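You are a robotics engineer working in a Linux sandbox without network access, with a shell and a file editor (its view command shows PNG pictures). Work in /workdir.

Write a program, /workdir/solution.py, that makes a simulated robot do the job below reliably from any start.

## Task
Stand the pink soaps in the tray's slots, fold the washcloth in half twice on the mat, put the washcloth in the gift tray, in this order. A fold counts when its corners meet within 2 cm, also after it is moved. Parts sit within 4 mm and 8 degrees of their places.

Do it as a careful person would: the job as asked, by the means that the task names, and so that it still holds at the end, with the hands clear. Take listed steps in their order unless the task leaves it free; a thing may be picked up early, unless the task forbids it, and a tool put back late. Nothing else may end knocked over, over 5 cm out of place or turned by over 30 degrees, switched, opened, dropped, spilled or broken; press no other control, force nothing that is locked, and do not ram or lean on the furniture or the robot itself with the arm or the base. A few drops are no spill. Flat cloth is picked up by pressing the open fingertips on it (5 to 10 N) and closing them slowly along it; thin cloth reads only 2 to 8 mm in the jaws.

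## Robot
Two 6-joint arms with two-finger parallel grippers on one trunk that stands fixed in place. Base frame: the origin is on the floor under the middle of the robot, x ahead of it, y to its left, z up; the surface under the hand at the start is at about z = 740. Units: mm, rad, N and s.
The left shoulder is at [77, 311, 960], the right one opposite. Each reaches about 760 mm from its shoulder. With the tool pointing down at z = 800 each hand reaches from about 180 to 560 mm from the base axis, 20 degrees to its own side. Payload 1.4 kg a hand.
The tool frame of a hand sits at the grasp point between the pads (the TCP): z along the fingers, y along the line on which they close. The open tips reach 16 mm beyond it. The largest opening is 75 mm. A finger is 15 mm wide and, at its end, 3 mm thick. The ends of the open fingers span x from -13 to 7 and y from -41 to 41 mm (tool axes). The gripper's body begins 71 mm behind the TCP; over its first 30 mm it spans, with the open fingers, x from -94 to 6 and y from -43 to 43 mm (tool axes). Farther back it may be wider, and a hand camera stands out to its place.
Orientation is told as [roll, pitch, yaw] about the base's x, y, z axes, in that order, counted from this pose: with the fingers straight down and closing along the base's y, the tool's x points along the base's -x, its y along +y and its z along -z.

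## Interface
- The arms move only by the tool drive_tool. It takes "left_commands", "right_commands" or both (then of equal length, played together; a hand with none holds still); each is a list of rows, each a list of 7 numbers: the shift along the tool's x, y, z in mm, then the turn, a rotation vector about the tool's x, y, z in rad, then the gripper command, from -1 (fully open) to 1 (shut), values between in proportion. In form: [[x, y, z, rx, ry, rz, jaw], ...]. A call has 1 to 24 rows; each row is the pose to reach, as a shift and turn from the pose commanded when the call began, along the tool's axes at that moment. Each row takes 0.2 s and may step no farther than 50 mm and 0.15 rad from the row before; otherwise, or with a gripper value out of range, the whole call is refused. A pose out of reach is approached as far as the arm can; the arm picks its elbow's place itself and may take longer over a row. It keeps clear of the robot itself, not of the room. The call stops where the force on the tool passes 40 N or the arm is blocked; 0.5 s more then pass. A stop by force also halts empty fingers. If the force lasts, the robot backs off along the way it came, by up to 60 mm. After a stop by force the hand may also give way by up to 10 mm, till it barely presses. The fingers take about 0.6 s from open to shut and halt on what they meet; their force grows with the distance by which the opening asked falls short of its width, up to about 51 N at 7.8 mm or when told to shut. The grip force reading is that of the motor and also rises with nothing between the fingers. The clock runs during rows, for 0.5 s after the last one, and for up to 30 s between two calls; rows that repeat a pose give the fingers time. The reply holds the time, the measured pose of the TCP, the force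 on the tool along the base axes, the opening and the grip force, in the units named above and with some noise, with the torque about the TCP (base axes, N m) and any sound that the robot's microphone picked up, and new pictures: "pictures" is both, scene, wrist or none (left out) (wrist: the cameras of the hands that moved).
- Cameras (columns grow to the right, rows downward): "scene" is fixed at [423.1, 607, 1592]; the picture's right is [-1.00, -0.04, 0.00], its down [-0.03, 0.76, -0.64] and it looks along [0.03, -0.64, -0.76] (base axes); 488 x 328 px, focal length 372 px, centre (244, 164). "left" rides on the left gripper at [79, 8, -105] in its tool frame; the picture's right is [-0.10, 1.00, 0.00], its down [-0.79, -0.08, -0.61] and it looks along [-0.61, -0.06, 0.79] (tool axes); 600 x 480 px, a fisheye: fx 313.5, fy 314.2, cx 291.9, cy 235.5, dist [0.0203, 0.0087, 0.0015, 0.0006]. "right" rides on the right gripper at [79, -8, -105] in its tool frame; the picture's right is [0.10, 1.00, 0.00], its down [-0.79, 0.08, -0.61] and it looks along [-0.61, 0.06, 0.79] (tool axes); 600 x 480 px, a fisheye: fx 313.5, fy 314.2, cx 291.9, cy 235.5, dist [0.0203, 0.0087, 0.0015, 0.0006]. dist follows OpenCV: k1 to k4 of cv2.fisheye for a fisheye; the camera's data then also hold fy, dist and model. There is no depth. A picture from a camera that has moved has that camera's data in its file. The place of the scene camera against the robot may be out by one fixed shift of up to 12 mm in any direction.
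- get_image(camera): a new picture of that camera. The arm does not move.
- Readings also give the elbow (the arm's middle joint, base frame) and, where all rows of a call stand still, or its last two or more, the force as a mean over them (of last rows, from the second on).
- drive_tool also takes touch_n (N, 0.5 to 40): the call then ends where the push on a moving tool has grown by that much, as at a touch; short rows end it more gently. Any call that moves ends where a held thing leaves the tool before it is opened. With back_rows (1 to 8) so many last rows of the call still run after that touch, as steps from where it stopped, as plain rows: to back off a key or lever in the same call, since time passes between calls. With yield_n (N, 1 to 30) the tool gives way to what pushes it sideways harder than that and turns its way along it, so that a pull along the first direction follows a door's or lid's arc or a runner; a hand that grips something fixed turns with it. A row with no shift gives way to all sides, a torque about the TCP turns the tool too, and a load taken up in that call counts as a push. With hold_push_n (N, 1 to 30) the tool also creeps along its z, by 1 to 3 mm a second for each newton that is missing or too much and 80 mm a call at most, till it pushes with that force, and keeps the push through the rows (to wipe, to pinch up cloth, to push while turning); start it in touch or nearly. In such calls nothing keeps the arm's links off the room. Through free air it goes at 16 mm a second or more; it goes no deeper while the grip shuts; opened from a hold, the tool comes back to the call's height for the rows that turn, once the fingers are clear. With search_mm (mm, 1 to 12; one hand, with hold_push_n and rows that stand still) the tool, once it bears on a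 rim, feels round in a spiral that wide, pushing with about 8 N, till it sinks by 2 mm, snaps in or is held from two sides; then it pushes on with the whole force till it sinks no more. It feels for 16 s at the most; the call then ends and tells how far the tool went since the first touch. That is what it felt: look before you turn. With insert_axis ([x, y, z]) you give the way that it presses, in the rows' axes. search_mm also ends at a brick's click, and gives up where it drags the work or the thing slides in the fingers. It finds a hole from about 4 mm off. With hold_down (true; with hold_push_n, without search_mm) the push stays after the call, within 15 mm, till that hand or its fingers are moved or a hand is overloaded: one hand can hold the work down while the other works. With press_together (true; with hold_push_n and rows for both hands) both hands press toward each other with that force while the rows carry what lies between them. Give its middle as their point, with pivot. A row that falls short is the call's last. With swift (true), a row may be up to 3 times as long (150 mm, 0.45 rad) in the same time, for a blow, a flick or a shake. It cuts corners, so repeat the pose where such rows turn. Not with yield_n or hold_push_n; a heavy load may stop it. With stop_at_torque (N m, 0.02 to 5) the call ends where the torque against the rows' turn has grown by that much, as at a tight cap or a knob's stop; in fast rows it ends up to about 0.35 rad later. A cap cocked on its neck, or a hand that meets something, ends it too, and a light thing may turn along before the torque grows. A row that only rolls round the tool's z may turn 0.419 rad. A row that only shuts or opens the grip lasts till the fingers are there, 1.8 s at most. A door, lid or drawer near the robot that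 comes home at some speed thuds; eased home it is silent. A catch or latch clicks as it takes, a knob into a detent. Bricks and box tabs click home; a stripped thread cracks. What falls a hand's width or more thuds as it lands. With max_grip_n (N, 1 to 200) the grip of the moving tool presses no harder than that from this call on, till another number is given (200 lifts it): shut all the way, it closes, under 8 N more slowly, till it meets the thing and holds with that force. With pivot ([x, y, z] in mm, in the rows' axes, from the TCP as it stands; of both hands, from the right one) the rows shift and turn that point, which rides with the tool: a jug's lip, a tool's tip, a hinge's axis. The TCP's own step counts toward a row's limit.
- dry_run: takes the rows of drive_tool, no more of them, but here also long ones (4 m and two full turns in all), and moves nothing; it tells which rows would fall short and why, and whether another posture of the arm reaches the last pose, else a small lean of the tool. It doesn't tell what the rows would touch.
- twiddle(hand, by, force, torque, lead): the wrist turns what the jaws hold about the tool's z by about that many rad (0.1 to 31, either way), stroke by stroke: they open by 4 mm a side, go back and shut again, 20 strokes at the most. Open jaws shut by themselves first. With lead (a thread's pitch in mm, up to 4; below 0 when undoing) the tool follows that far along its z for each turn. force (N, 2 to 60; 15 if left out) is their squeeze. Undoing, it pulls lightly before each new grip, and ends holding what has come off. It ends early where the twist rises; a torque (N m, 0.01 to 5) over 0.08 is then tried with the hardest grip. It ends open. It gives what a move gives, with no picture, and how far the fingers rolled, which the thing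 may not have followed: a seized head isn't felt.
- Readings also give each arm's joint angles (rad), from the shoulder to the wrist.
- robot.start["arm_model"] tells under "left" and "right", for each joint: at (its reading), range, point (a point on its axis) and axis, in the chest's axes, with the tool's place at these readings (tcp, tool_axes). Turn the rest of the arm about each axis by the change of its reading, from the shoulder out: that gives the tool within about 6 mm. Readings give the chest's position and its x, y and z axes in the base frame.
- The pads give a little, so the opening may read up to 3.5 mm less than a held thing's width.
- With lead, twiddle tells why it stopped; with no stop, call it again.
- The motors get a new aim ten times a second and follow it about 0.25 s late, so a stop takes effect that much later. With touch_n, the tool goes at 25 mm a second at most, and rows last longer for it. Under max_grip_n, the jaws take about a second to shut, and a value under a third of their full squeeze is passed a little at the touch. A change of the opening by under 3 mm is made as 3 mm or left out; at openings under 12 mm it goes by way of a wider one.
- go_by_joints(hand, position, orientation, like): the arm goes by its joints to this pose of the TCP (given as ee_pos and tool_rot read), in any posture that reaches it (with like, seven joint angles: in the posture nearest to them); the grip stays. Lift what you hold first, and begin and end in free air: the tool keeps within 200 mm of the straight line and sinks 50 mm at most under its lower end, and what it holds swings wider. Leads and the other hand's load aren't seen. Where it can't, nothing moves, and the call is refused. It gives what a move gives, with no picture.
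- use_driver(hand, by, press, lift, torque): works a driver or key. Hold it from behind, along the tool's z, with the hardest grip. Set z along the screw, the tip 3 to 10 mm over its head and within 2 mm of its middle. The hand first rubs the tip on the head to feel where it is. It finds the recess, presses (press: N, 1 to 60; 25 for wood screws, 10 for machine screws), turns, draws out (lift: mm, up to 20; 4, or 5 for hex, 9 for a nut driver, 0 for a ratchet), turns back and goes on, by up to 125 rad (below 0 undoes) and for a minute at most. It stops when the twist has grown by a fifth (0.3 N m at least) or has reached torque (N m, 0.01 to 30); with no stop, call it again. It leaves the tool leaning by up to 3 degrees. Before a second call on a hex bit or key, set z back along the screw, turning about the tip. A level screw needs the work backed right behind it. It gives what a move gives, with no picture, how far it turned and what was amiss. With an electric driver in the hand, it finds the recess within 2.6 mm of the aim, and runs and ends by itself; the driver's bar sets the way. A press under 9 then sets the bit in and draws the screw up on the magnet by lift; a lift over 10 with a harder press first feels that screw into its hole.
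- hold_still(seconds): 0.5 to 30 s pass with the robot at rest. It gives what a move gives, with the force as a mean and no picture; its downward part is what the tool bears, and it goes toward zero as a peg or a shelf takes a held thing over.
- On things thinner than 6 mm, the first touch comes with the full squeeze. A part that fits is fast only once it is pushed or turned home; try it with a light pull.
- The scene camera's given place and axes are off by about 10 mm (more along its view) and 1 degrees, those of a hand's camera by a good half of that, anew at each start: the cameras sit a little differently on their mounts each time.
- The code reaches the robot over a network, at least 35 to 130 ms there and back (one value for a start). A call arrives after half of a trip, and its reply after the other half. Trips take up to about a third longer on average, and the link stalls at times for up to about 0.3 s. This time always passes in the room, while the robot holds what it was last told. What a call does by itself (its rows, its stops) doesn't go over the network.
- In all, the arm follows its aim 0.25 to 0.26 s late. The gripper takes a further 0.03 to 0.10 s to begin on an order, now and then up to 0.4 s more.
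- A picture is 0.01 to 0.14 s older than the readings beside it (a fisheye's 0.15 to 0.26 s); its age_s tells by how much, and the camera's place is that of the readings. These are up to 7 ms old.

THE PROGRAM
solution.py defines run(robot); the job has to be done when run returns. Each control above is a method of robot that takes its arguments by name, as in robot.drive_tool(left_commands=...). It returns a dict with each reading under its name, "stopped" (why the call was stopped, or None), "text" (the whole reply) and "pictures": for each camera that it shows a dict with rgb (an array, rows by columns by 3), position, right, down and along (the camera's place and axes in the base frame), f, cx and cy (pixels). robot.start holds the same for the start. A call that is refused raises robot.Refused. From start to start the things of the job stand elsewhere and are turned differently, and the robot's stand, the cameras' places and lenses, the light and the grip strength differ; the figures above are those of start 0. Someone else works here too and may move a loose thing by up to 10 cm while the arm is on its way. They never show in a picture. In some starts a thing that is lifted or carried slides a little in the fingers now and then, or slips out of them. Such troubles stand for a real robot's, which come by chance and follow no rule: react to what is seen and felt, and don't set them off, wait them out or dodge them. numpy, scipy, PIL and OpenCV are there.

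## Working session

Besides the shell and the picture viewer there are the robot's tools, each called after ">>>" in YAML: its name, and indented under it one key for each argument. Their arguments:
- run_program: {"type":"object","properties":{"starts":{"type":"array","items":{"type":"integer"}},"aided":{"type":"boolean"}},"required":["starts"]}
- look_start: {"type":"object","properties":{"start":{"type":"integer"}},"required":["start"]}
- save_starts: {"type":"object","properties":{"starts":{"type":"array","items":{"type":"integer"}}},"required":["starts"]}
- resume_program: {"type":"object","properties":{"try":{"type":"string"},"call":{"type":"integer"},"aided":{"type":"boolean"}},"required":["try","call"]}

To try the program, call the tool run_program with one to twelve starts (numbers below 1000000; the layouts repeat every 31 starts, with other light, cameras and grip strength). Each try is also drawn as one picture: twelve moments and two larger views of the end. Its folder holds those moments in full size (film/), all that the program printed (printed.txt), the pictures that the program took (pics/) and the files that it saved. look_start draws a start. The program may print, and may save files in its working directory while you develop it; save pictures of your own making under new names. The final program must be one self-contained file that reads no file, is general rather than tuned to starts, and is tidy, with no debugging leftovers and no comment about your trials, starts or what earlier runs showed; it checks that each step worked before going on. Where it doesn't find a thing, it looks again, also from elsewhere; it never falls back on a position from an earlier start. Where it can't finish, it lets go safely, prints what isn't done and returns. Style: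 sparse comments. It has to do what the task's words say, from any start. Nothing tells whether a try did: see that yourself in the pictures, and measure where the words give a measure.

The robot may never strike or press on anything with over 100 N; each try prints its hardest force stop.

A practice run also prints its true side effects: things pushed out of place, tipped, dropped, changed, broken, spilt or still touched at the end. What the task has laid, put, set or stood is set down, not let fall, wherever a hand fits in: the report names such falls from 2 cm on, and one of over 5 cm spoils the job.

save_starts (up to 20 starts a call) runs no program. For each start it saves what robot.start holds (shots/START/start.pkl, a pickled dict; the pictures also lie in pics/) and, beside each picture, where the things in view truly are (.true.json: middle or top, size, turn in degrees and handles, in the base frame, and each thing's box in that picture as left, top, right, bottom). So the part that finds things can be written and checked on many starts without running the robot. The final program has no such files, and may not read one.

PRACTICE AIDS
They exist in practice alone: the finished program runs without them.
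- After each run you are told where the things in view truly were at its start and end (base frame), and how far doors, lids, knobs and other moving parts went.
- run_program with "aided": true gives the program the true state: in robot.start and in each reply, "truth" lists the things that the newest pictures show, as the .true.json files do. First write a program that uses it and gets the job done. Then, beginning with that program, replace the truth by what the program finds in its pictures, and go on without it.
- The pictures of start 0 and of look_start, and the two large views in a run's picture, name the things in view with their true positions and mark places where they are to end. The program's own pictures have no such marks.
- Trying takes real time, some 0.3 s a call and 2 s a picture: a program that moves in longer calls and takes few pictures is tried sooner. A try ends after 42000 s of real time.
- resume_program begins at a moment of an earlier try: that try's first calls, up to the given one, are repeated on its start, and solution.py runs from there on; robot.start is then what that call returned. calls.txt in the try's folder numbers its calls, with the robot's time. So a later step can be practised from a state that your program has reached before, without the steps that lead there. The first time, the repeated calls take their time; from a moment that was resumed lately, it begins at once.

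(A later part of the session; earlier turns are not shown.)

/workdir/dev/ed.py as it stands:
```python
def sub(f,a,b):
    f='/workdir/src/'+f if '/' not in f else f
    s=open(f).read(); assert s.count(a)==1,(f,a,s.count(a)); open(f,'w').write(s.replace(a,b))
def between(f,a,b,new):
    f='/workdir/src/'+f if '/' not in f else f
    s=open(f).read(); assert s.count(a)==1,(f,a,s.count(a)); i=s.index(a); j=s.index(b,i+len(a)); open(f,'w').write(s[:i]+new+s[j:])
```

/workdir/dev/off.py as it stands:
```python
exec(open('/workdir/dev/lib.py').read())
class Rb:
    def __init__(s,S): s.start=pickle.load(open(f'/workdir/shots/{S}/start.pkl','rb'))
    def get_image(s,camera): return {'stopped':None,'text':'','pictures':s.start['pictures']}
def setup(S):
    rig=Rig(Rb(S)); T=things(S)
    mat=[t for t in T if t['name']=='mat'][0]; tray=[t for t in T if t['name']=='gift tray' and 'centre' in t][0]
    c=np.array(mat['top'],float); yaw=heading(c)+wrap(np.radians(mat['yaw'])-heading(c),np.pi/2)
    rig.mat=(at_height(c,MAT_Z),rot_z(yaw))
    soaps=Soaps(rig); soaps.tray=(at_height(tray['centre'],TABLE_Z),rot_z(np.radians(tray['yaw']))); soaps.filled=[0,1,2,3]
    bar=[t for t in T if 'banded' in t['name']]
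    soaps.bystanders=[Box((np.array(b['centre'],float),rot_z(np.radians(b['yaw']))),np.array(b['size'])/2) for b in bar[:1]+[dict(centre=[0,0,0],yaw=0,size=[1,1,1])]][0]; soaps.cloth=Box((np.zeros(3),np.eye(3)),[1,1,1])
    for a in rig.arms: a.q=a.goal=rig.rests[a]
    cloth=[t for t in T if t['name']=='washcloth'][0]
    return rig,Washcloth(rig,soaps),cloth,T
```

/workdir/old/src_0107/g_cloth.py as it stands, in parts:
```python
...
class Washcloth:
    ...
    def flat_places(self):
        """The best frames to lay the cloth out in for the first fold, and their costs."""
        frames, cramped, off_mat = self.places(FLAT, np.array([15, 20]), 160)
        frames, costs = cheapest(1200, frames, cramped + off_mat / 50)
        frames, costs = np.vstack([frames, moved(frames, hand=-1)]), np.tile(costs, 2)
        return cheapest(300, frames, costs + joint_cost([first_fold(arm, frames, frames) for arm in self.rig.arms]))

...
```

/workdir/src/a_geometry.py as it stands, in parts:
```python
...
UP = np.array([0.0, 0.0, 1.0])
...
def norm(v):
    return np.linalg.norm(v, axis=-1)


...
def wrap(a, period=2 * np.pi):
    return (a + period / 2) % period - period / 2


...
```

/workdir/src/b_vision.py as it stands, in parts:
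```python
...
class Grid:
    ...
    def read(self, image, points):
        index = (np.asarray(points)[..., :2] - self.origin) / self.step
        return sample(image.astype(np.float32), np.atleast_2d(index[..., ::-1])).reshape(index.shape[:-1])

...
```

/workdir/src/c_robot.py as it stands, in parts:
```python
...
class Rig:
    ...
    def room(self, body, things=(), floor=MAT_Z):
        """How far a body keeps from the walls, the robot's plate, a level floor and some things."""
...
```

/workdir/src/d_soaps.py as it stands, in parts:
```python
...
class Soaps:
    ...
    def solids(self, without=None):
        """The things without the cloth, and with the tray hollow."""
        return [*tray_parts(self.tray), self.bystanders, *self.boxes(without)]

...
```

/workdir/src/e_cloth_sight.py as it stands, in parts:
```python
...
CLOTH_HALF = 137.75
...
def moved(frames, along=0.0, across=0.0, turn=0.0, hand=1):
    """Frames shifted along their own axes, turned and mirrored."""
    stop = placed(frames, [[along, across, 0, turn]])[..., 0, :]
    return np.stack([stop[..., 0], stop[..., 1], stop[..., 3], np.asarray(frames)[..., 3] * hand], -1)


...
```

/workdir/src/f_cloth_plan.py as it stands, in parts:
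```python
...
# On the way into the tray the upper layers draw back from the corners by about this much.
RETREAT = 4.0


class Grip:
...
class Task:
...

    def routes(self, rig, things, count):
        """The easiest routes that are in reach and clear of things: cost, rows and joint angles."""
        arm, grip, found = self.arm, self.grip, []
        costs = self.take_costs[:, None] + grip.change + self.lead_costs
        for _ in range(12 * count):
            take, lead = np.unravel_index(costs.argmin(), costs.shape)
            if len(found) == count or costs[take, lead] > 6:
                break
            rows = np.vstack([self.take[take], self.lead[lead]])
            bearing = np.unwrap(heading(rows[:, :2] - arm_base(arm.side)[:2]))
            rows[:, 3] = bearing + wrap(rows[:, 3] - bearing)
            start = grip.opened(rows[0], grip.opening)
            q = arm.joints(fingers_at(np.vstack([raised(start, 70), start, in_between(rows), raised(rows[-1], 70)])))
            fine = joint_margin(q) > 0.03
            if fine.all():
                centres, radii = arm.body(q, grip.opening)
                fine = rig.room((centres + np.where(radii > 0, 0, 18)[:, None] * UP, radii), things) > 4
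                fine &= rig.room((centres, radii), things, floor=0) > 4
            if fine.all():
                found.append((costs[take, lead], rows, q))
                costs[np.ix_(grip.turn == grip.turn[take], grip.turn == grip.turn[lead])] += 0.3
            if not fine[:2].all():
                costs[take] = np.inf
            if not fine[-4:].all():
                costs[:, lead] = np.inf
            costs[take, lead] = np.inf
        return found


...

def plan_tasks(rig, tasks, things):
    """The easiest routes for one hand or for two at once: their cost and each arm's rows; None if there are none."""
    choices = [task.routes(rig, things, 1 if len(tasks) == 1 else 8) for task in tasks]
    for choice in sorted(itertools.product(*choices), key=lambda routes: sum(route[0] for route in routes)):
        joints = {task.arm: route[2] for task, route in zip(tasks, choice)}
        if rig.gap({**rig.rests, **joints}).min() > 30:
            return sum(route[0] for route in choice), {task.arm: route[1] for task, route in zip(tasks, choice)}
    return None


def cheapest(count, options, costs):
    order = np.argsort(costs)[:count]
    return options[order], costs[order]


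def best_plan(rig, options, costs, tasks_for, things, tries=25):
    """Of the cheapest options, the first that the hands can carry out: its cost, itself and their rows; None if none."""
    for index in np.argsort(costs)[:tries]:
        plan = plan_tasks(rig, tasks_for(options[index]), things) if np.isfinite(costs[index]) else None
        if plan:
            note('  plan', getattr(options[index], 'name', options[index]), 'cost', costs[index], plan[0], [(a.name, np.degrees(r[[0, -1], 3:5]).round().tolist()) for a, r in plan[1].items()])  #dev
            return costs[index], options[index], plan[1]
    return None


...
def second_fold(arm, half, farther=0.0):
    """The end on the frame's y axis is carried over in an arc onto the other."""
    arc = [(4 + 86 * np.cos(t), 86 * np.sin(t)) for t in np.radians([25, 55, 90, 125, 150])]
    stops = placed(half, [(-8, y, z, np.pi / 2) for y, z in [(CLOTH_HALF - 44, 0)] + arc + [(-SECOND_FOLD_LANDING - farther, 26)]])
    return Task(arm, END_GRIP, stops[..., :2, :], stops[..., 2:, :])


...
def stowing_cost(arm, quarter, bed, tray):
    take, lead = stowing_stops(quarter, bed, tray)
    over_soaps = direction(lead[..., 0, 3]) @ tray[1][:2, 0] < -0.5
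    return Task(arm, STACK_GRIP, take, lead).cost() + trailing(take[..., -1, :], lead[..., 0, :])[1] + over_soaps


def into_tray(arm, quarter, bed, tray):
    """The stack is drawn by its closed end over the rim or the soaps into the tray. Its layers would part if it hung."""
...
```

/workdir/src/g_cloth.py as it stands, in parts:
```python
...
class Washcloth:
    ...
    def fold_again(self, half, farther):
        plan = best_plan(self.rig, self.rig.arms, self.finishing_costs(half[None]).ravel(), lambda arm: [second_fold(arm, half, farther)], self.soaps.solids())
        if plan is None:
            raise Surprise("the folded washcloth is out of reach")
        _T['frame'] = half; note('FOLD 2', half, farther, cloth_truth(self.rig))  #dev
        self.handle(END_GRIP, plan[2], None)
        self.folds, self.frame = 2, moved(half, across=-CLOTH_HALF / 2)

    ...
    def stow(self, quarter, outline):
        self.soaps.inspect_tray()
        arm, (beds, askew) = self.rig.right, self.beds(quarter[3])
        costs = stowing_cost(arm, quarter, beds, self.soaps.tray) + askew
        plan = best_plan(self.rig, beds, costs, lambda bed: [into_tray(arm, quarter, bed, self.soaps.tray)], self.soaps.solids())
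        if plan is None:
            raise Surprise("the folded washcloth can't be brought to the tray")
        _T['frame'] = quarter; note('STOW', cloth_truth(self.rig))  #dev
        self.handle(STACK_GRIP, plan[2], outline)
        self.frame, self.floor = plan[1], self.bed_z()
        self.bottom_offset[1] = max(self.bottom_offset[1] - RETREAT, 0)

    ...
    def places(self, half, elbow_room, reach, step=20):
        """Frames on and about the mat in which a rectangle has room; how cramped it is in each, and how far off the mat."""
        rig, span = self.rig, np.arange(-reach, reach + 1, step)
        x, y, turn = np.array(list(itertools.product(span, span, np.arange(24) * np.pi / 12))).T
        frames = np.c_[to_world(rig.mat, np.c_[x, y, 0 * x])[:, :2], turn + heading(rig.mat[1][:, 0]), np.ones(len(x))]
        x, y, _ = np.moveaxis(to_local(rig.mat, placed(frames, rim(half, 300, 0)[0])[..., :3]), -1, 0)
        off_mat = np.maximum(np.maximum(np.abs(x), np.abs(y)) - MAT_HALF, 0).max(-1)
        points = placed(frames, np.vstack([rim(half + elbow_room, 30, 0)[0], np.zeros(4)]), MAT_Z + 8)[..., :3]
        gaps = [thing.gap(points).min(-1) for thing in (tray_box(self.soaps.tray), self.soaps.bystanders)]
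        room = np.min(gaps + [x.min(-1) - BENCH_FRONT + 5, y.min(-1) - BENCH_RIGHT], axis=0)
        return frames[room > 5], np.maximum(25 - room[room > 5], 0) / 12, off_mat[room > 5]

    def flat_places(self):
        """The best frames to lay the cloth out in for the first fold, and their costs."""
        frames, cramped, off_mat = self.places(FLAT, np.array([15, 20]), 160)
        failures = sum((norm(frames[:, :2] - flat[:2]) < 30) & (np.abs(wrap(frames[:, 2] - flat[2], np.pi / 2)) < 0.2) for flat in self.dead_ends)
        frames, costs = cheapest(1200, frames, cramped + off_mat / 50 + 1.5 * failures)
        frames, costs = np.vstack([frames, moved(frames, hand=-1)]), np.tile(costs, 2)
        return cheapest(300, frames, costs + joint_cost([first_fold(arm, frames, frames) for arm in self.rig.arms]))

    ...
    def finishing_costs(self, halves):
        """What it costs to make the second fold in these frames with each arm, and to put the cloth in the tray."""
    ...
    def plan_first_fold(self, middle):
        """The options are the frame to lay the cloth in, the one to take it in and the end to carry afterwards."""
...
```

```bash
cd /workdir && cat src/d_soaps.py | sed -n 105,480p
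```

```text
# ---------------------------------------------------------------- the soaps

SLOT_DEPTH = TRAY_HEIGHT - TRAY_FLOOR
# A soap stands either on its slot's floor or, wedged, well over this height above it.
SEATED = 5.5
SLOT_SEARCH = [(0, 0), (0, 0), (2.5, 0), (-2.5, 0), (0, 2), (0, -2), (5, 0), (-5, 0), (2.5, 2), (-2.5, -2), (2.5, -2), (-2.5, 2)]


class Soaps:
    """Stands the soaps in the tray's slots."""

    def __init__(self, rig):
        self.rig = rig
        self.tray = self.cloth = self.bystanders = self.scene = None
        self.held = self.grasp = self.pattern = None
        self.filled, self.loose, self.blocked = [], [], []
        self.drawn = np.zeros(4)

    def run(self):
        surprises = 0
        self.take_stock()
        while len(self.filled) < len(SLOT_YS):
            try:
                self.advance()
                if len(self.filled) == len(SLOT_YS):
                    self.inspect_tray()
            except Surprise as surprise:
                note('SURPRISE', surprise)  #dev
                surprises += 1
                if surprises > 14:
                    raise Trouble(str(surprise))
                self.take_stock()

    def boxes(self, without=None):
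        soaps = [slot_pose(self.tray, i) for i in self.filled] + [soap for soap in self.loose if soap is not without]
        return [Box(soap, SOAP_HALF) for soap in soaps]

    def things(self, without=None):
        return [tray_box(self.tray), self.cloth, self.bystanders, *self.boxes(without)]

    def solids(self, without=None):
        """The things without the cloth, and with the tray hollow."""
        return [*tray_parts(self.tray), self.bystanders, *self.boxes(without)]

    def inspect_tray(self):
        """Find the tray and see that the filled slots still are; gives the views taken."""
        rig = self.rig
        rig.park(*rig.arms)
        self.scene = rig.scene_view()
        views = [self.scene]
        first = find_tray(views, self.tray, self.filled)
        spots = [pose[0] for pose in (first and first.pose, self.tray) if pose]
        for spot in spots + [to_world(rig.mat, [x, -290, 0]) for x in (0, 150, -100)]:
            close = rig.look(rig.right, at_height(spot, 765), 320, 3, 140)
            views += close
            fit = find_tray(close, self.tray, self.filled) if close else None
            keep_views('tray', views, fit and fit.pose)  #dev
            if fit:
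                snap_fit('tray', fit, 260, 1)  #dev
                self.tray = fit.pose
                self.filled = [i for i in self.filled if self.slot_is_covered(close, i)]
                note('tray', show_pose(self.tray), fit.support, fit.in_sight, self.filled)  #dev
                rig.park(*rig.arms)
                return views
        raise Trouble("the tray was not found")

    def check_tray(self):
        """Inspect the tray if the scene camera shows wood in other places than it did."""
        views, points = (self.scene, self.rig.scene_view()), Grid(self.tray[0], 220, 4).points(TABLE_Z + TRAY_HEIGHT / 2)
        clear = np.all([view.look_up(view.open * view.lit * (1 - view.yellow()), points) > 0.9 for view in views], axis=0)
        before, now = (view.look_up(view.wood(), points) for view in views)
        changed = ndimage.binary_opening(clear & (np.abs(now - before) > 0.7), iterations=1)
        note('  tray?', changed.sum(), (clear & (before > 0.5)).sum())  #dev
        if changed.sum() > 150:
            self.inspect_tray()

    def recount(self):
        """See that the soaps still stand in their slots."""
        views = self.rig.look(self.rig.right, at_height(self.tray[0], 765), 320, 3, 140)
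        self.filled = [i for i in self.filled if self.slot_is_covered(views, i)]
        if len(self.filled) < len(SLOT_YS):
            raise Trouble("a soap has left its slot")

    def refit_tray(self, view, filled):
        return Fit([view], functools.partial(tray_model, filled=filled), self.tray, [4, 4, 1.5, 0.005, 0.005, 0.02], (10, 6, 4, 3, 3))

    def confirm_tray(self, view):
        """The tray's pose as a close view shows it."""
        fit = self.refit_tray(view, self.filled)
        note('tray seen', diff(fit.pose, self.tray), fit.support, fit.in_sight)  #dev
        if fit.support < max(25, 0.25 * fit.in_sight):
            raise Surprise("the tray is no longer where it was")
        return fit.pose

    def slanting_view(self, slot):
        rig, soap = self.rig, slot_pose(self.tray, slot)
        arm = rig.nearer_arm(soap[0])
        side = at_height(unit(arm_base(arm.side)[:2] - soap[0][:2]), 1)
        return rig.look_from(arm, soap[0], unit(side), Box(soap, SOAP_HALF + 15).corners(), 815)

    def rise(self, view, slot):
        """How far from its proper height the soap in a slot stands; the slot's depth if it doesn't show in it."""
        home = slot_pose(self.refit_tray(view, self.filled + [slot]).pose, slot)
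        fits = [Fit([view], soap_top_model, shifted(home, z * UP), [1, 0.7, 8, 0.02, 0.03, 0.02], (10, 7, 4, 3, 3), home[1]) for z in (0, SLOT_DEPTH / 2, SLOT_DEPTH)]
        fit = max(fits, key=lambda fit: fit.support)
        keep_views('rise', [view], self.tray, self.filled, slot)  #dev
        note('  rise', slot, diff(fit.pose, home), [(round(f.pose[0][2] - home[0][2], 1), int(f.support), int(f.in_sight)) for f in fits])  #dev
        return abs(fit.pose[0][2] - home[0][2]) if fit.support >= 22 else SLOT_DEPTH

    def slot_is_covered(self, views, index):
        soap = slot_pose(self.tray, index)
        points = to_world(soap, np.array(list(itertools.product((-20, 0, 20), (-7, 7), (8, 22)))))[None]
        cover = hull(views, [soap_mask(view, norm(view.pose[0] - soap[0])) for view in views], points, 0.5).mean()
        note('  slot cover', index, cover)  #dev
        return cover > 0.65

    def take_stock(self):
        rig = self.rig
        views = self.inspect_tray()
        outlooks = [(rig.left, -80, 270), (rig.left, 90, 260), (rig.left, 0, 60), (rig.right, 120, -60), (rig.right, -80, -200), (rig.left, 0, 420)]
        for count, (arm, x, y) in enumerate(outlooks):
            rig.park(rig.other(arm))
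            views += rig.look(arm, to_world(rig.mat, [x, y, 20]), 330, 2, 110)
            if count and self.find_loose(views):
                break
        keep_views('stock', views, self.tray, self.loose)  #dev
        note('heaps', [int(h.mask.sum() * 25) for h in (self.cloth, self.bystanders)])  #dev

    def find_loose(self, views):
        """Find the things on the bench; whether all soaps are accounted for then."""
        self.cloth = find_heap(views, [view.yellow() for view in views], 785)
        self.bystanders = find_heap(views, [without_holes(view.green() * view.open) for view in views], 772)
        self.loose = [soap for soap in find_soaps(views) if self.is_plain_case(soap)]
        while len(self.boxes()) + (self.held is not None) < len(SLOT_YS):
            stray = self.seek_stray(views)
            if stray is None:
                return False
            slots = [i for i in range(len(SLOT_YS)) if norm(stray[0] - slot_pose(self.tray, i)[0]) < 8 and i not in self.filled]
            if slots and self.rise(self.slanting_view(slots[0]), slots[0]) < SEATED:
                self.filled += slots
            else:
                self.loose.append(stray)
        return True

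    def is_on_tray(self, soap):
        return tray_box(self.tray).gap(at_height(soap[0], 750)) < 8

    def is_plain_case(self, soap):
        """Whether a soap seems to rest on the bare bench, at a place where no grasp has failed."""
        return not self.is_on_tray(soap) and self.cloth.gap(at_height(soap[0], 750)) > 30 and all(norm(soap[0] - p) > 40 for p, _ in self.blocked)

    def seek_stray(self, views):
        """Have a close look at what is pink in some views and none of the known soaps; its pose if it is a soap."""
        place = pinkest_place([view.without(self.boxes()) for view in views])
        if place is None:
            return None
        arm, around, close = self.rig.nearer_arm(place), Box((place, np.eye(3)), [42, 42, 30]).corners(), []
        for bearing in heading(arm_base(arm.side) - place) + np.arange(4) * np.pi / 2:
            with contextlib.suppress(Surprise):
                close.append(self.rig.look_from(arm, place, unit(at_height(direction(bearing), 1.2)), around, 815))
        keep_views('stray', close, [box.pose for box in self.boxes()], place, truth('guest soap'))  #dev
        return find_stray([view.without(self.boxes()) for view in close])

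    def advance(self):
        """Bring one soap into a slot, or a step nearer to it."""
        rig = self.rig
        if not self.loose and self.held is None:
            raise Surprise("no more soaps were found")
        if self.held is None and reach_costs(rig, [self.tray])[0] > 1.5:
            self.draw_tray_nearer()
        empty = sorted(set(range(len(SLOT_YS))) - set(self.filled), key=lambda i: -norm(slot_pose(self.tray, i)[0] - arm_base(-1)))
        # A soap that has fallen on the tray may bar the slots, so it goes first.
        first = max(filter(self.is_on_tray, self.loose), key=lambda soap: soap[0][2], default=None)
        choice = [first] if first else self.loose
        for obstacles, slot in itertools.product((self.things, self.solids), empty):
            ways = Ways(rig, slot_pose(self.tray, slot), self.things(first))
            if self.held is not None:
                break
            picks = [ways.pick(soap, obstacles(soap), self.blocked) for soap in choice]
            best = int(np.argmin([pick[0] for pick in picks]))
            if np.isfinite(picks[best][0]):
                note('PICK slot', slot, picks[best][0], picks[best][1].name, show_pose(picks[best][2]), picks[best][4], np.degrees(np.arccos(-picks[best][3][1][2, 2])))  #dev
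                self.loose = [soap for soap in self.loose if soap is not choice[best]]
                self.take(*picks[best][1:])
                ways.things = self.things()
                break
        else:
            raise Trouble("no soap can be brought to the slots that are still empty")
        arm, width, in_hand = self.held
        target = ways.place(arm, inverse(in_hand), width) or ways.place(arm, self.grasp, width)
        if target is None:
            raise Trouble("there is nowhere to put the soap that is held")
        note('PLACE', show_pose(target[0]), target[1])  #dev
        if target[1]:
            self.insert(target[0], slot)
        else:
            self.set_down(target[0])

    def draw_tray_nearer(self):
        """Draw the tray by a wall, as little as it takes for the hands to reach all its slots."""
        rig, steps = self.rig, np.arange(-60, 61, 10)
        frame = np.r_[self.tray[0][:2], heading(self.tray[1][:, 0]), 1]
        moves = np.array(list(itertools.product(steps, steps, np.radians([-20, -10, 0, 10, 20]), [0])))
        rims = placed(frame + moves, rim(TRAY_HALF, 30, 0)[0], TABLE_Z + 15)[..., :3]
        on_mat = np.maximum(MAT_HALF - np.abs(to_local(rig.mat, rims)[..., :2]).max(-1), 0).max(-1)
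        trays = [(at_height(goal, self.tray[0][2]), rot_z(goal[2])) for goal in frame + moves]
        in_all = self.drawn + moves
        costs = reach_costs(rig, trays) + (norm(in_all[:, :2]) / 40) ** 6 + (in_all[:, 2] / 0.36) ** 6 + np.abs(moves[:, 2]) + on_mat / 20
        room = rig.room((rims, 0), [self.cloth, self.bystanders] + [Box(soap, SOAP_HALF) for soap in self.loose], floor=0)
        best = np.argmin(np.where(room > 5, costs, np.inf))
        x, y = TRAY_HALF - TRAY_WALL / 2
        walls = [(-x, 0, 0, 0)] + [(BED_X, side * y, 0, np.pi / 2) for side in (-1, 1)]
        tasks = [Task(arm, WALL_GRIP, *placed([frame, frame + moves[best]], [wall], TABLE_Z + 15)) for arm in rig.arms for wall in walls]
        plan = best_plan(rig, tasks, [task.cost() for task in tasks], lambda task: [task], self.things()[1:])
        note('DRAW TRAY', moves[best], costs[best], plan and plan[2])  #dev
        if plan and moves[best].any():
            arm = plan[1].arm
            start, end = zip(*fingers_at(plan[2][arm]))
            rig.park(rig.other(arm))
            rig.swing({arm: arm.joints(shifted(start, HOVER * UP))}, {arm: WALL_GRIP.opening})
            self.confirm_tray(rig.view(arm))
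            self.grip(arm, start, TRAY_WALL)
            rig.follow({arm: [end]}, 8)
            rig.stay([arm], 4, {arm: WALL_GRIP.opening})
            self.withdraw(arm, end)
            self.tray = trays[best]
            self.take_stock()
            self.drawn += [*(self.tray[0][:2] - frame[:2]), wrap(heading(self.tray[1][:, 0]) - frame[2]), 0]

    def take(self, arm, soap, grasp, width):
        rig = self.rig
        rig.park(rig.other(arm))
        rig.swing({arm: arm.joints(shifted(compose(soap, grasp), HOVER * UP))}, {arm: width + 20})
        view = rig.view(arm)
        fit = fit_resting_soap([view], soap, 4, (14, 9, 6, 4, 3, 3))
        keep_views('hover', [view], soap)  #dev
        if fit is None or norm(fit.pose[0] - soap[0]) > 12:
            self.blocked.append(compose(soap, grasp))
            raise Surprise("a soap is no longer where it was")
        note('hover', diff(fit.pose, soap), fit.support, fit.in_sight, fit.cover)  #dev
        soap = fit.pose
        pose = compose(soap, grasp)
        self.grip(arm, pose, width)
        close = rig.view(arm)
        keep_views('closed', [close], arm.pose, soap, grasp)  #dev
        guess = Pattern(view, soap).follow(close, compose(arm.pose, self.squared(compose(inverse(arm.pose), soap), grasp)), arm.pose[1], turns=False)
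        fit = Fit([close.unmasked()], soap_model, guess, [0.7, 0.5, 0.7, 0.003, 0.004, 0.003], (4, 3, 3), arm.pose[1])
        note('in hand', diff(fit.pose, soap), fit.support)  #dev
        self.grasp, self.pattern = grasp, Pattern(close, fit.pose)
        self.hold(arm, width, compose(inverse(arm.pose), fit.pose))
        self.withdraw(arm, pose)
        self.check_grip()

    def grip(self, arm, pose, width):
        rig = self.rig
        rig.settle({arm: shifted(pose, 32 * UP)}, 1.5)
        if rig.miss(arm, pose) > 8 or not rig.follow({arm: [pose]}, 14) or arm.pose[0][2] > pose[0][2] + 9:
            self.blocked.append(pose)
            self.withdraw(arm, pose)
            raise Surprise("the fingers met something on their way down")
        rig.stay([arm], 6, {arm: [0] * 6}, max_grip_n=SOAP_GRIP_N)
        note('gripped', arm.width, diff(arm.pose, pose))  #dev
        if abs(arm.width - width + 1) > 4:
            self.blocked.append(pose)
            rig.stay([arm], 3, {arm: min(arm.width + 20, FULL_OPENING)})
            self.withdraw(arm, pose)
            raise Surprise("the fingers missed what they were to take")

    @staticmethod
    def squared(in_hand, grasp):
        """A soap's pose in the hand once the fingers have centred it and turned it to their faces."""
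        ideal = inverse(grasp)[1]
        return in_hand[0] * [1, 0, 1], rot_y(rotvec(in_hand[1] @ ideal.T)[1]) @ ideal

    def hold(self, arm, width, in_hand):
        self.held, arm.load = (arm, width, in_hand), Box(in_hand, SOAP_HALF).corners()

    def withdraw(self, arm, pose):
        self.rig.follow({arm: [shifted(pose, HOVER * UP)]}, 18, pushes={arm: np.zeros(3)})

    def check_grip(self):
        arm, width, _ = self.held
        if abs(arm.width - width + 1) > 4:
            self.held, arm.load = None, NO_LOAD
            self.rig.stay([arm], 3, {arm: FULL_OPENING})
            raise Surprise("a soap slipped out of the fingers")

    def measure_held(self):
        """Look at the soap in the hand; gives the view."""
        self.check_grip()
        arm, width, in_hand = self.held
        view = self.rig.view(arm)
        keep_views('over', [view], arm.pose, in_hand, self.tray)  #dev
        self.hold(arm, width, compose(inverse(arm.pose), self.pattern.follow(view, compose(arm.pose, in_hand), arm.pose[1])))
        return view

    def hover_over(self, target):
        """Carry the soap over a place and look at both."""
        arm, _, in_hand = self.held
        self.rig.swing({arm: arm.joints(shifted(compose(target, inverse(in_hand)), HOVER * UP))})
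        return self.measure_held()

    def let_go(self, pose):
        arm, width, _ = self.held
        self.rig.stay([arm], 4, {arm: width + 14}, {arm: np.zeros(3)})
        self.held, arm.load = None, NO_LOAD
        self.withdraw(arm, pose)

    def set_down(self, target):
        rig, arm = self.rig, self.held[0]
        view = self.hover_over(target)
        around = Grid(target[0], 30, 3).points(TABLE_Z + 2)
        if view.look_up((1 - view.plain()) * view.lit * view.open, around).mean() > 0.2:
            raise Surprise("something lies where a soap was to be put")
        pose = compose(target, inverse(self.held[2]))
        rig.follow({arm: [shifted(pose, 10 * UP)]}, 18)
        rig.follow({arm: [pose]}, 6, pushes={arm: -2.5 * UP})
        soap = compose(arm.pose, self.held[2])
        note('stood', diff(soap, target))  #dev
        self.let_go(pose)
        self.loose.append((at_height(soap[0], target[0][2]), rot_z(rotvec(soap[1] @ target[1].T)[2]) @ target[1]))

    def set_aside(self):
        """Set a soap that is still held down on a free place."""
        if self.held is not None:
            arm, width, in_hand = self.held
            places = resting_places(self.rig.mat, self.things())
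            costs = grasp_costs(self.rig, arm, places, inverse(in_hand), width, self.things())
            index, twin = np.unravel_index(costs.argmin(), costs.shape)
            if np.isfinite(costs.min()):
                self.set_down((places[index][0], places[index][1] @ TWINS[twin]))

    def insert(self, target, slot):
        rig, (arm, width, _) = self.rig, self.held
        for offset in SLOT_SEARCH:
            tray = self.confirm_tray(self.hover_over(target))
            place = compose(compose(tray, compose(inverse(self.tray), target)), (np.array([*offset, 0.0]), np.eye(3)))
            in_hand = self.held[2]
            pose = compose(place, inverse(in_hand))
            if not self.lower_into_slot(arm, pose):
                self.withdraw(arm, pose)
                continue
            self.check_grip()
            self.let_go(pose)
            rise = self.rise(rig.view(arm), slot)
            if rise >= SEATED:
                rise = min(rise, self.rise(self.slanting_view(slot), slot))
            if rise < SEATED:
                self.filled.append(slot)
                return
            note('SITS HIGH')  #dev
            pose = shifted(pose, rise * UP)
            rig.park(rig.other(arm))
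            rig.swing({arm: arm.joints(shifted(pose, HOVER * UP))}, {arm: width + 20})
            self.grip(arm, pose, width)
            self.hold(arm, width, in_hand)
            self.withdraw(arm, pose)
            break
        self.set_aside()
        raise Surprise("a soap does not go into its slot")

    def lower_into_slot(self, arm, pose):
        """Whether the soap gets past the slot's rim and down to its floor."""
        rig = self.rig
        rig.settle({arm: shifted(pose, (SLOT_DEPTH + 5) * UP)}, 0.7, 4)
        if rig.miss(arm, pose) > 8:
            return False
        for height, push, slack in ((SLOT_DEPTH - 12, 0, 6.5), (0, 3, 5)):
            went = rig.follow({arm: [shifted(pose, height * UP)]}, 6, pushes={arm: -push * UP})
            note('seated' if push else 'entering', arm.pose[0] - pose[0], arm.force)  #dev
            if not went or arm.pose[0][2] > pose[0][2] + height + slack:
                return False
        return True
```

```bash
cd /workdir && cp -r src old/src_0119 && python3 - <<'EOF'
exec(open('dev/ed.py').read())
f='src/f_cloth_plan.py'
sub(f,'def routes(self, rig, things, count):','def routes(self, rig, things, count, clearance):')
sub(f,"""                fine = rig.room((centres + np.where(radii > 0, 0, 18)[:, None] * UP, radii), things) > 4
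                fine &= rig.room((centres, radii), things, floor=0) > 4
""","""                fine = rig.room((centres + np.where(radii > 0, 0, 18)[:, None] * UP, radii), things) > clearance
                fine &= rig.room((centres, radii), things, floor=0) > clearance
""")
sub(f,'def plan_tasks(rig, tasks, things):','def plan_tasks(rig, tasks, things, clearance):')
sub(f,'1 if len(tasks) == 1 else 8) for task','1 if len(tasks) == 1 else 8, clearance) for task')
sub(f,'def best_plan(rig, options, costs, tasks_for, things, tries=25):','def best_plan(rig, options, costs, tasks_for, things, clearances=(4,)):')
sub(f,"""    for index in np.argsort(costs)[:tries]:
        plan = plan_tasks(rig, tasks_for(options[index]), things) if""","""    for clearance, index in itertools.product(clearances, np.argsort(costs)[:25]):
        plan = plan_tasks(rig, tasks_for(options[index]), things, clearance) if""")
sub(f,"'cost', costs[index], plan[0],","'cost', costs[index], plan[0], clearance,")
sub(f,"""RETREAT = 4.0
""","""RETREAT = 4.0
IF_NEED_BE_NARROWLY = (4, 1, -2)
""")
f='src/g_cloth.py'
sub(f,"""        plan = best_plan(self.rig, self.rig.arms, self.finishing_costs(half[None]).ravel(), lambda arm: [second_fold(arm, half, farther)], self.soaps.solids())
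        if plan is None:
""","""        costs = self.finishing_costs(half[None]).ravel()
        plan = best_plan(self.rig, self.rig.arms, costs, lambda arm: [second_fold(arm, half, farther)], self.soaps.solids(), IF_NEED_BE_NARROWLY)
        if plan is None:
            self.dead_ends.append(half)
""")
sub(f,"""[into_tray(arm, quarter, bed, self.soaps.tray)], self.soaps.solids())
        if plan is None:
""","""[into_tray(arm, quarter, bed, self.soaps.tray)], self.soaps.solids(), IF_NEED_BE_NARROWLY)
        if plan is None:
            self.dead_ends.append(moved(quarter, across=CLOTH_HALF / 2))
""")
sub(f,"""        failures = sum((norm(frames[:, :2] - flat[:2]) < 30) & (np.abs(wrap(frames[:, 2] - flat[2], np.pi / 2)) < 0.2) for flat in self.dead_ends)
        frames, costs = cheapest(1200, frames, cramped + off_mat / 50 + 1.5 * failures)
""","""        frames, costs = cheapest(1200, frames, cramped + off_mat / 50)
""")
sub(f,"""        return frames[room > 5], np.maximum(25 - room[room > 5], 0) / 12, off_mat[room > 5]
""","""        failures = sum((norm(frames[:, :2] - frame[:2]) < 30) & (np.abs(wrap(frames[:, 2] - frame[2], np.pi / 2)) < 0.2) for frame in self.dead_ends)
        return frames[room > 5], (np.maximum(25 - room, 0) / 12 + 1.5 * failures)[room > 5], off_mat[room > 5]
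""")
sub(f,"how cramped it is in each, and how far off the mat.","how awkward it is in each, and how far off the mat.")
EOF
sed -i 's/cramped/awkward/g' src/g_cloth.py
cat > dev/t80.py <<'EOF'
exec(open('/workdir/dev/off.py').read())
_n=[]
def note(*a): _n.append(a)
rnd=np.random.default_rng(0)
for S in map(int,sys.argv[1:]):
    t0=time.time(); rig,w,cloth,T=setup(S)
    flats,costs=w.flat_places()
    plan=w.plan_first_fold(flats[0])
    if not plan: print(S,'no fold 1'); continue
    half=moved(plan[1][:4],hand=plan[1][8]); res=[]
    for k in range(10):
        h=moved(half,*rnd.normal(size=3)*[5,4,0.02]*(k>0))
        c=w.finishing_costs(h[None]).ravel()
        p=best_plan(rig,rig.arms,c,lambda arm:[second_fold(arm,h,0)],w.soaps.solids(),IF_NEED_BE_NARROWLY); a=_n[-1][5] if p else 'X'
        q=moved(moved(h,across=-CLOTH_HALF/2),*rnd.normal(size=3)*[4,4,0.05]*(k>0))
        beds,askew=w.beds(q[3]); c=stowing_cost(rig.right,q,beds,w.soaps.tray)+askew
        p=best_plan(rig,beds,c,lambda bed:[into_tray(rig.right,q,bed,w.soaps.tray)],w.soaps.solids(),IF_NEED_BE_NARROWLY)
        res.append('%s/%s(%.1f)'%(a,_n[-1][5] if p else 'X',p[0] if p else 0))
    print(S,'cost %.1f'%plan[0],' '.join(res),'%.0fs'%(time.time()-t0),flush=True)
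EOF
(python3 dev/t80.py $(seq 0 2 30) > out/t80a.txt 2>&1 &) ; python3 dev/t80.py $(seq 1 2 29) > out/t80b.txt 2>&1; sleep 15; cat out/t80a.txt out/t80b.txt | sort -n
```

```text
0 cost 2.5 4/4(0.6) 4/4(0.6) 4/4(0.7) 4/4(0.6) 4/4(0.6) 4/4(0.7) 4/4(0.7) 4/4(0.7) 4/4(0.6) 4/4(0.6) 9s
1 cost 3.3 4/4(2.6) 4/4(2.7) 4/4(2.5) 4/4(2.7) 4/4(2.6) 4/4(2.6) 4/4(2.4) 4/4(2.5) 4/4(2.6) 4/4(2.6) 9s
2 cost 0.9 4/4(0.2) 4/4(0.2) 4/4(0.2) 4/4(0.2) 4/4(0.2) 4/4(0.2) 4/4(0.2) 4/4(0.2) 4/4(0.3) 4/4(0.2) 9s
3 cost 2.6 4/4(1.4) 4/4(1.5) 4/4(1.5) 4/4(1.4) 4/4(1.5) 4/4(1.5) 4/4(1.5) 4/4(1.5) 4/4(1.5) 4/4(1.5) 9s
4 cost 1.5 4/4(0.3) 4/4(0.3) 4/4(0.3) 4/4(0.3) 4/4(0.3) 4/4(0.4) 4/4(0.3) 4/4(0.4) 4/4(0.3) 4/4(0.4) 9s
5 cost 0.4 4/4(0.0) 4/4(0.1) 4/4(0.1) 4/4(0.1) 4/4(0.0) 4/4(0.0) 4/4(0.0) 4/4(0.0) 4/4(0.1) 4/4(0.1) 9s
6 cost 4.4 4/4(3.9) 4/4(3.8) 4/4(3.6) 4/4(4.0) 4/4(4.1) 4/4(4.0) 4/4(3.4) 4/4(3.9) 4/4(4.2) 4/4(3.7) 9s
7 cost 3.7 4/4(1.1) 4/4(1.1) 4/4(1.2) 4/4(1.1) 4/4(1.1) 4/4(1.1) 4/4(1.2) 4/4(1.1) 4/4(1.1) 4/4(1.1) 9s
8 cost 2.7 4/4(2.0) 4/4(2.0) 4/4(1.9) 4/4(2.0) 4/4(2.0) 4/4(1.9) 4/4(1.9) 4/4(2.0) 4/4(2.1) 4/4(2.0) 9s
9 cost 3.8 4/4(0.7) 4/4(0.8) 4/4(0.8) 4/4(0.8) 4/4(0.7) 4/4(0.8) 4/4(0.8) 4/4(0.8) 4/4(0.9) 4/4(0.8) 9s
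10 cost 3.1 4/4(0.1) 4/4(0.1) 4/4(0.1) 4/4(0.1) 4/4(0.1) 4/4(0.1) 4/4(0.1) 4/4(0.1) 4/4(0.0) 4/4(0.1) 10s
11 cost 4.6 4/4(5.7) 4/4(5.5) 4/4(5.3) 4/4(5.9) 4/4(5.6) 4/4(5.5) 4/4(5.7) 4/4(5.7) 4/4(5.2) 4/4(5.9) 9s
12 cost 1.7 4/4(0.2) 4/4(0.2) 4/4(0.2) 4/4(0.2) 4/4(0.2) 4/4(0.2) 4/4(0.3) 4/4(0.2) 4/4(0.2) 4/4(0.2) 9s
13 cost 0.6 4/4(0.2) 4/4(0.2) 4/4(0.2) 4/4(0.1) 4/4(0.1) 4/4(0.2) 4/4(0.2) 4/4(0.2) 4/4(0.2) 4/4(0.1) 10s
14 cost 1.7 4/4(1.3) 4/4(1.3) 4/4(1.2) 4/4(1.2) 4/4(1.3) 4/4(1.3) 4/4(1.4) 4/4(1.2) 4/4(1.2) 4/4(1.2) 9s
15 cost 1.3 4/4(1.1) 4/4(1.1) 4/4(1.1) 4/4(1.2) 4/4(1.1) 4/4(1.1) 4/4(1.0) 4/4(1.1) 4/4(1.1) 4/4(1.1) 8s
16 cost 0.2 4/4(0.1) 4/4(0.2) 4/4(0.2) 4/4(0.1) 4/4(0.1) 4/4(0.1) 4/4(0.1) 4/4(0.2) 4/4(0.2) 4/4(0.1) 10s
17 cost 0.1 4/4(0.0) 4/4(0.0) 4/4(0.1) 4/4(0.0) 4/4(0.0) 4/4(0.0) 4/4(0.0) 4/4(0.0) 4/4(0.1) 4/4(0.0) 10s
18 cost 2.8 4/4(2.3) 4/4(2.3) 4/4(1.9) 4/4(2.4) 4/4(2.3) 4/4(2.4) 4/4(2.2) 4/4(2.3) 4/4(2.2) 4/4(2.2) 10s
19 cost 2.2 4/4(1.7) 4/4(1.7) 4/4(1.6) 4/4(1.8) 4/4(1.7) 4/4(1.8) 4/4(1.7) 4/4(1.7) 4/4(1.7) 4/4(1.7) 10s
20 cost 3.7 4/4(1.5) 4/4(1.5) 4/4(1.5) 4/4(1.5) 4/4(1.4) 4/4(1.4) 4/4(1.6) 4/4(1.4) 4/4(1.4) 4/4(1.5) 9s
21 cost 4.2 4/4(2.7) 4/4(2.8) 4/4(2.6) 4/4(2.7) 4/4(2.3) 4/4(2.5) 4/4(2.7) 4/4(2.7) 4/4(2.8) 4/4(2.6) 9s
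22 cost 2.7 4/4(2.0) 4/4(2.0) 4/4(2.0) 4/4(2.0) 4/4(1.9) 4/4(2.0) 4/4(2.0) 4/4(2.0) 4/4(2.0) 4/4(1.9) 9s
23 cost 0.2 4/4(0.1) 4/4(0.1) 4/4(0.1) 4/4(0.1) 4/4(0.1) 4/4(0.1) 4/4(0.1) 4/4(0.1) 4/4(0.1) 4/4(0.1) 9s
24 cost 4.5 4/4(1.2) 4/4(1.4) 4/4(1.1) 4/4(0.9) 4/4(1.3) 4/4(1.6) 4/4(1.3) 4/4(1.2) 4/4(1.3) 4/4(1.4) 8s
25 cost 4.4 4/4(0.3) 4/4(0.4) 4/4(0.3) 4/4(0.5) 4/4(0.4) 4/4(0.4) 4/4(0.3) 4/4(0.3) 4/4(0.4) 4/4(0.4) 10s
26 cost 4.1 4/4(1.3) 4/4(1.3) 4/4(1.2) 4/4(1.3) 4/4(1.3) 4/4(1.3) 4/4(1.4) 4/4(1.3) 4/4(1.4) 4/4(1.3) 8s
27 cost 0.3 4/4(0.2) 4/4(0.3) 4/4(0.3) 4/4(0.3) 4/4(0.2) 4/4(0.2) 4/4(0.2) 4/4(0.3) 4/4(0.2) 4/4(0.2) 9s
28 cost 2.6 4/4(1.3) 4/4(1.3) 4/4(1.3) 4/4(1.3) 4/4(1.3) 4/4(1.3) 4/4(1.3) 4/4(1.3) 4/4(1.3) 4/4(1.3) 11s
29 cost 0.5 4/4(0.0) 4/4(0.0) 4/4(0.1) 4/4(0.0) 4/4(0.1) 4/4(0.0) 4/4(0.0) 4/4(0.0) 4/4(0.1) 4/4(0.0) 10s
30 cost 0.4 4/4(0.1) 4/4(0.0) 4/4(0.1) 4/4(0.1) 4/4(0.0) 4/4(0.0) 4/4(0.0) 4/4(0.1) 4/4(0.1) 4/4(0.1) 10s
```

```bash
cd /workdir && grep -n "^\[[0-9 s]*\] tray \[" runs/079_start73/log.txt | head -8; cat exp/e39.py exp/e39a.py exp/e27.py exp/e32.py; cat dev/b2.sh; sed -n 240,270p runs/079_start73/log.txt | cut -c1-220; grep -n "DRAW TRAY\|tray \[" runs/079_start77/log.txt | cut -c1-200
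```

```text
3:[53 85s] tray [ 614.38 -170.61  744.9   -74.95] 556 1076 []
74:[150 293s] tray [ 616.31 -171.55  741.5   -75.56] 631 787 [3, 2]
102:[200 408s] tray [ 616.87 -172.92  743.13  -75.32] 521 738 [3, 2]
155:[287 594s] tray [ 616.95 -173.37  744.93  -76.75] 303 496 [3, 2, 1, 0]
268:[563 1077s] tray [ 617.08 -173.61  743.87  -76.48] 278 458 [3, 2, 1, 0]
280:[584 1117s] tray [ 617.   -173.86  742.34  -76.82] 266 477 [3, 2, 1, 0]
292:[606 1153s] tray [ 616.52 -173.33  744.01  -76.69] 324 509 [3, 2, 1, 0]
427:[912 1769s] tray [ 617.54 -173.46  743.27  -76.79] 344 459 [3, 2, 1, 0]
import re as _re, glob as _glob
def before_stow(robot,run='073'):
    rig,w=resumed(robot); S=int(_re.search(r'start(\d+)',os.getcwd()).group(1))
    f=sorted(_glob.glob('/workdir/runs/%s_start%d/log.txt'%(run,S)))[-1]
    l=[l for l in open(f) if '] QUARTER' in l][-1]
    w.frame=np.array(l.split('QUARTER [')[1].split(']')[0].split(),float); w.folds=2
    outline=w.look(w.frame[:2],105,MAT_Z+9); w.frame,off=outline.folded_frame(w.frame,QUARTER,range(2))
    return rig,w,outline,S
def side_views(w,frame,tag,dirs=((-1.1,-0.1),(0,-1.1))):
    rig=w.rig; ims=[]; z=w.floor+8
    for u,v in dirs:
        place=spots(frame,[-65,-45],z); d=spots(frame,[u,v],1)-at_height(frame,0)
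        try: view=rig.look_from(rig.right,place,unit(d),spots(frame,[[-75,-85],[-75,-10],[-40,-80]],z))
        except Surprise: continue
        e=view.pose[0]; keep_views('side',[view],frame,z,true_corners(rig,False))
        fwd=unit(place-e); right=unit(np.cross(fwd,UP)); down=np.cross(fwd,right)
        a,b=np.meshgrid(np.arange(-55,55,0.25),np.arange(-35,35,0.25))
        im=np.ascontiguousarray(view.look_up(bgr(view),place+a[...,None]*right+b[...,None]*down))
        for c in true_corners(rig,False):
            p=e+(c-e)*((place-e)@fwd)/((c-e)@fwd)-place; cv2.circle(im,(int((p@right+55)*4),int((p@down+35)*4)),2,(0,0,255),-1)
        cv2.putText(im,tag+' %.1f %.1f'%tuple((in_frame(frame,e[:2])-[-65,-45])/(e[2]-z)),(2,14),0,0.5,(0,0,0),1); ims.append(im)
    if ims: snap('side_'+tag,np.hstack(ims))
def rel(rig,order):
    C=true_corners(rig); L=np.c_[in_frame(_T['frame'],C[:,:2]),C[:,2]-MAT_Z][order]
    t=truth('gift tray','centre')
    return 'B(%.0f,%.0f,%.0f) '%tuple(L[0])+' '.join('(%.0f,%.0f,%.0f)'%tuple(c) for c in L[1:]-L[0])+' span %.0f'%norm(L[:,None,:2]-L[:,:2]).max()+(' tray %s'%np.round(t[0]['centre'][:2]) if t else '')
def trial(w,outline,tag,G,H,way,sides=True):
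    global STACK_GRIP,stowing_stops
    STACK_GRIP=G; rig=w.rig; arm=rig.right; quarter=w.frame
    def stowing_stops(quarter,bed,tray):
        take=placed(quarter,[(0,y,h,np.pi/2) for y,h in ((29,0),(29,22),(31,H))])
        return take,placed(bed,[(0,y,h,np.pi/2) for y,h in way],tray[0][2]+TRAY_FLOOR)
    beds,askew=w.beds(quarter[3]); costs=stowing_cost(arm,quarter,beds,w.soaps.tray)+askew
    plan=best_plan(rig,beds,costs,lambda bed:[into_tray(arm,quarter,bed,w.soaps.tray)],w.things())
    if plan is None: note('NO PLAN',tag); return
    _T['frame']=quarter; note('VARIANT',tag); order=np.argsort(true_corners(rig)[:,2]); note('before',rel(rig,order))
    routes=plan[2]; rows=routes[arm]; w.shut(G,routes,w.press(G,routes,outline)); note('gripped',rel(rig,order)); ims=[]; hand=quarter[3]
    def pic(tag):
        im=rig.picture(arm.name)['rgb'][:,:,::-1][70:330,140:460]
        im=np.ascontiguousarray(np.clip(im*(200/np.percentile(im,90)),0,255).astype(np.uint8)); cv2.putText(im,tag,(3,14),0,0.5,(0,0,255),1); ims.append(im)
    def at(row):
        out=G.outward(row); _T['frame']=np.r_[row[:2]-29*direction(out),out-hand*np.pi/2,hand]; note('  at',round(arm.tip[2]-MAT_Z),rel(rig,order))
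    rig.stay([arm],1,pushes={arm:np.zeros(3)}); marks=[0,2,6,9,len(rows)-1]
    for a,b in zip(marks,marks[1:]):
        rig.follow({arm:zip(*fingers_at(in_between(rows[a:b+1],3)[1:]))},20); at(rows[b])
        if b!=2: pic('h%.0f'%(arm.tip[2]-MAT_Z))
    release(w,G,arm,rows[-1]); pic('end'); _T['frame']=plan[1]; note('released',rel(rig,order))
    snap('film_',np.hstack(ims)); w.floor=w.bed_z(); w.frame=plan[1]
    if sides: side_views(w,moved(plan[1],across=way[-1][0]-34),'tray')
def release(w,G,arm,row):
    rig=w.rig; steps=[(14,0),(21,0),(28,0),(35,0),(35,0),(42,9),(50,18),(58,27),(58,50),(58,70)]
    path=[arm.joints(fingers_at(raised(G.opened(row,x),h)),arm.way[0]) for x,h in steps]
    rig.play({arm:path},{arm:np.r_[0,[x for x,_ in steps[:-1]]]})
def run(robot):
    rig,w,outline,S=before_stow(robot)
    trial(w,outline,'b.8 H64',Grip(58,7,0.22,4,8,bracing=0.8),64,((-45,61),(0,44),(34,26),(44,16),(44,9)))
def run(robot):
    rig,w=resumed(robot)
    _T['no redo']=True
    try:
        w.run(); note('CLOTH DONE',cloth_truth(rig))
    except Trouble as t: note('TROUBLE',t)
def run(robot):
    import re
    rig,w=resumed(robot); S=int(re.search(r'start(\d+)',os.getcwd()).group(1))
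    w.frame=np.array({21:[415.19,-241.08,0.27,-1],22:[374.55,-207.45,0.27,-1],9:[391.56,3.54,5.51,1]}[S]); w.folds=2; w.surprises=3
    def fold(flat,outline): note('FLAT',cloth_truth(rig)); raise Trouble('flat')
    w.fold=fold
    try: w.run()
    except Trouble as t: note('TROUBLE',t)
cd /workdir; cat "$@" > /tmp/exp_joined.py; python3 dev/build.py /tmp/exp_joined.py
[504 982s]   plan right cost 4.40 0.00 [('right', [[-0.0, 0.0], [-0.0, 0.0]])]
[505 982s] FOLD 2 [371.45  -9.68  -0.01  -1.  ] -0.71 C (-69,138,3) (-66,124,9) (-64,-152,11) (-71,-140,2) span 290
[508 990s]    settle [-1.96  0.18 -1.93 -0.14  0.39 -0.05]
[510 992s] pressed [-0.2 -0.3  3.3  6.4]
[512 999s] shut (6.8, array([6.01, 6.69])) C (-40,125,3) (-45,115,34) (-64,-149,12) (-71,-140,2) span 275
[515 1004s] led (6.5, array([ 0.62, -0.76, -0.41])) C (-55,-65,26) (-64,-92,57) (-64,-149,11) (-71,-140,2) span 84
[518 1006s]   tray? 0 3453
[526 1022s] look [366.98  64.15] 19903 True [0.7  0.73 1.22 1.4 ] C (-66,-61,33) (-65,-74,21) (-64,-80,10) (-71,-71,2) span 19
[526 1022s]   folded? [367.71  61.02  -0.07  -1.  ] [-0.3   0.02  0.58  7.53] [[-1.0, 3.0], [-2.0, 2.0], [-0.0, 1.0], [4.0, 9.0]]
[527 1022s] QUARTER [367.71  61.02  -0.07  -1.  ] C (-65,-55,33) (-65,-68,21) (-65,-74,10) (-71,-65,2) span 19
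[530 1025s]   seen [-63.4 -59.4] [-72.3 -63.1] [-71.6 -67.4] [-65.4 -77.1] true (-71,-65,2) (-65,-74,10) (-65,-68,21) (-65,-55,33)
[530 1025s]   spread 17.9
[530 1025s]   plan <<run_path>.Task object at 0x7fa319365350> cost 0.73 0.00 [('left', [[52.0, 0.0], [52.0, 0.0]])]
[532 1032s]    settle [-0.04  0.54 -0.09  0.39  0.42  0.06]
[534 1034s] pressed [-0.3  1.2 15.4  1.6]
[538 1038s] stroked [-26. -20.] [-13.  -9.] short [-0.99 -1.04] z 17.53 [ 2.8 -2.8  0.5] C (-72,-59,32) (-70,-72,23) (-66,-75,12) (-71,-65,3) span 17
[542 1042s]   seen [-71.3 -60.1] [-72.3 -63.1] [-68.9 -74.4] [-68.9 -74.4] true (-71,-65,3) (-66,-75,10) (-70,-72,20) (-72,-57,33)
[542 1042s]   spread 14.5
[542 1042s]   plan <<run_path>.Task object at 0x7fa319365450> cost 0.74 0.00 [('left', [[-12.0, 0.0], [-12.0, 0.0]])]
[544 1049s]    settle [-0.93  1.72 -0.75  0.22  0.48  0.11]
[546 1051s] pressed [ 0.6 -1.5 16.6  2.2]
[549 1053s] stroked [ -5. -30.] [ 1. -9.] short [ 0.2  -1.27] z 16.81 [ 1.9 -3.6  0.3] C (-73,-60,32) (-70,-73,20) (-66,-76,10) (-71,-65,3) span 17
[553 1057s]   seen [-72.1 -65.9] [-72.3 -63.1] [-69.4 -75.4] [-69.4 -75.6] true (-71,-65,3) (-66,-75,9) (-70,-73,19) (-73,-60,32)
[553 1057s]   spread 12.9
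[563 1077s]   slot cover 3 0.98
[563 1077s]   slot cover 2 0.98
[563 1077s]   slot cover 1 0.99
[563 1077s]   slot cover 0 0.99
[563 1077s] tray [ 617.08 -173.61  743.87  -76.48] 278 458 [3, 2, 1, 0]
[564 1083s] SURPRISE the folded washcloth can't be brought to the tray
[565 1083s]   tray? 0 3460
3:[52 90s] tray [ 618.85 -127.08  740.15   51.21] 614 1049 []
10:[61 110s] DRAW TRAY [-40.   -10.    -0.17   0.  ] 5.42 {<<run_path>.Arm object at 0x7f9f8793c550>: array([[ 539.3 , -226.07,  755.  ,   -0.68,    0.17,   -0.  ],
15:[78 149s] tray [ 588.48 -140.61  741.15   39.69] 954 1078 []
31:[106 211s] tray [ 588.   -141.28  742.82   39.99] 788 865 []
46:[125 253s] DRAW TRAY [  0. -10.   0.   0.] 5.24 {<<run_path>.Arm object at 0x7f9f8793c550>: array([[ 490.69, -222.9 ,  755.  ,   -0.87,    0.  ,   -0.  ],
53:[143 295s] tray [ 588.83 -145.63  744.73   40.06] 580 948 [0]
68:[165 341s] DRAW TRAY [-10.  10.   0.   0.] 5.03 {<<run_path>.Arm object at 0x7f9f8793c550>: array([[ 491.63, -227.37,  755.  ,   -0.87,    0.  ,   -0.  ],
74:[182 375s] tray [ 586.58 -142.71  744.06   38.56] 534 806 [0]
97:[211 436s] DRAW TRAY [0. 0. 0. 0.] 4.90 {<<run_path>.Arm object at 0x7f9f8793c550>: array([[ 487.27, -221.87,  755.  ,   -0.9 ,    0.  ,   -0.  ],
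109:[225 471s] DRAW TRAY [0. 0. 0. 0.] 4.90 {<<run_path>.Arm object at 0x7f9f8793c550>: array([[ 487.27, -221.87,  755.  ,   -0.9 ,    0.  ,   -0.  ],
129:[245 517s] DRAW TRAY [0. 0. 0. 0.] 4.90 {<<run_path>.Arm object at 0x7f9f8793c550>: array([[ 487.27, -221.87,  755.  ,   -0.9 ,    0.  ,   -0.  ],
141:[259 553s] DRAW TRAY [0. 0. 0. 0.] 4.90 {<<run_path>.Arm object at 0x7f9f8793c550>: array([[ 487.27, -221.87,  755.  ,   -0.9 ,    0.  ,   -0.  ],
163:[287 618s] tray [ 585.8  -143.47  742.87   38.13] 340 471 [0, 1, 2, 3]
287:[600 1257s] tray [ 586.24 -144.68  743.49   38.28] 340 501 [0, 1, 2, 3]
```

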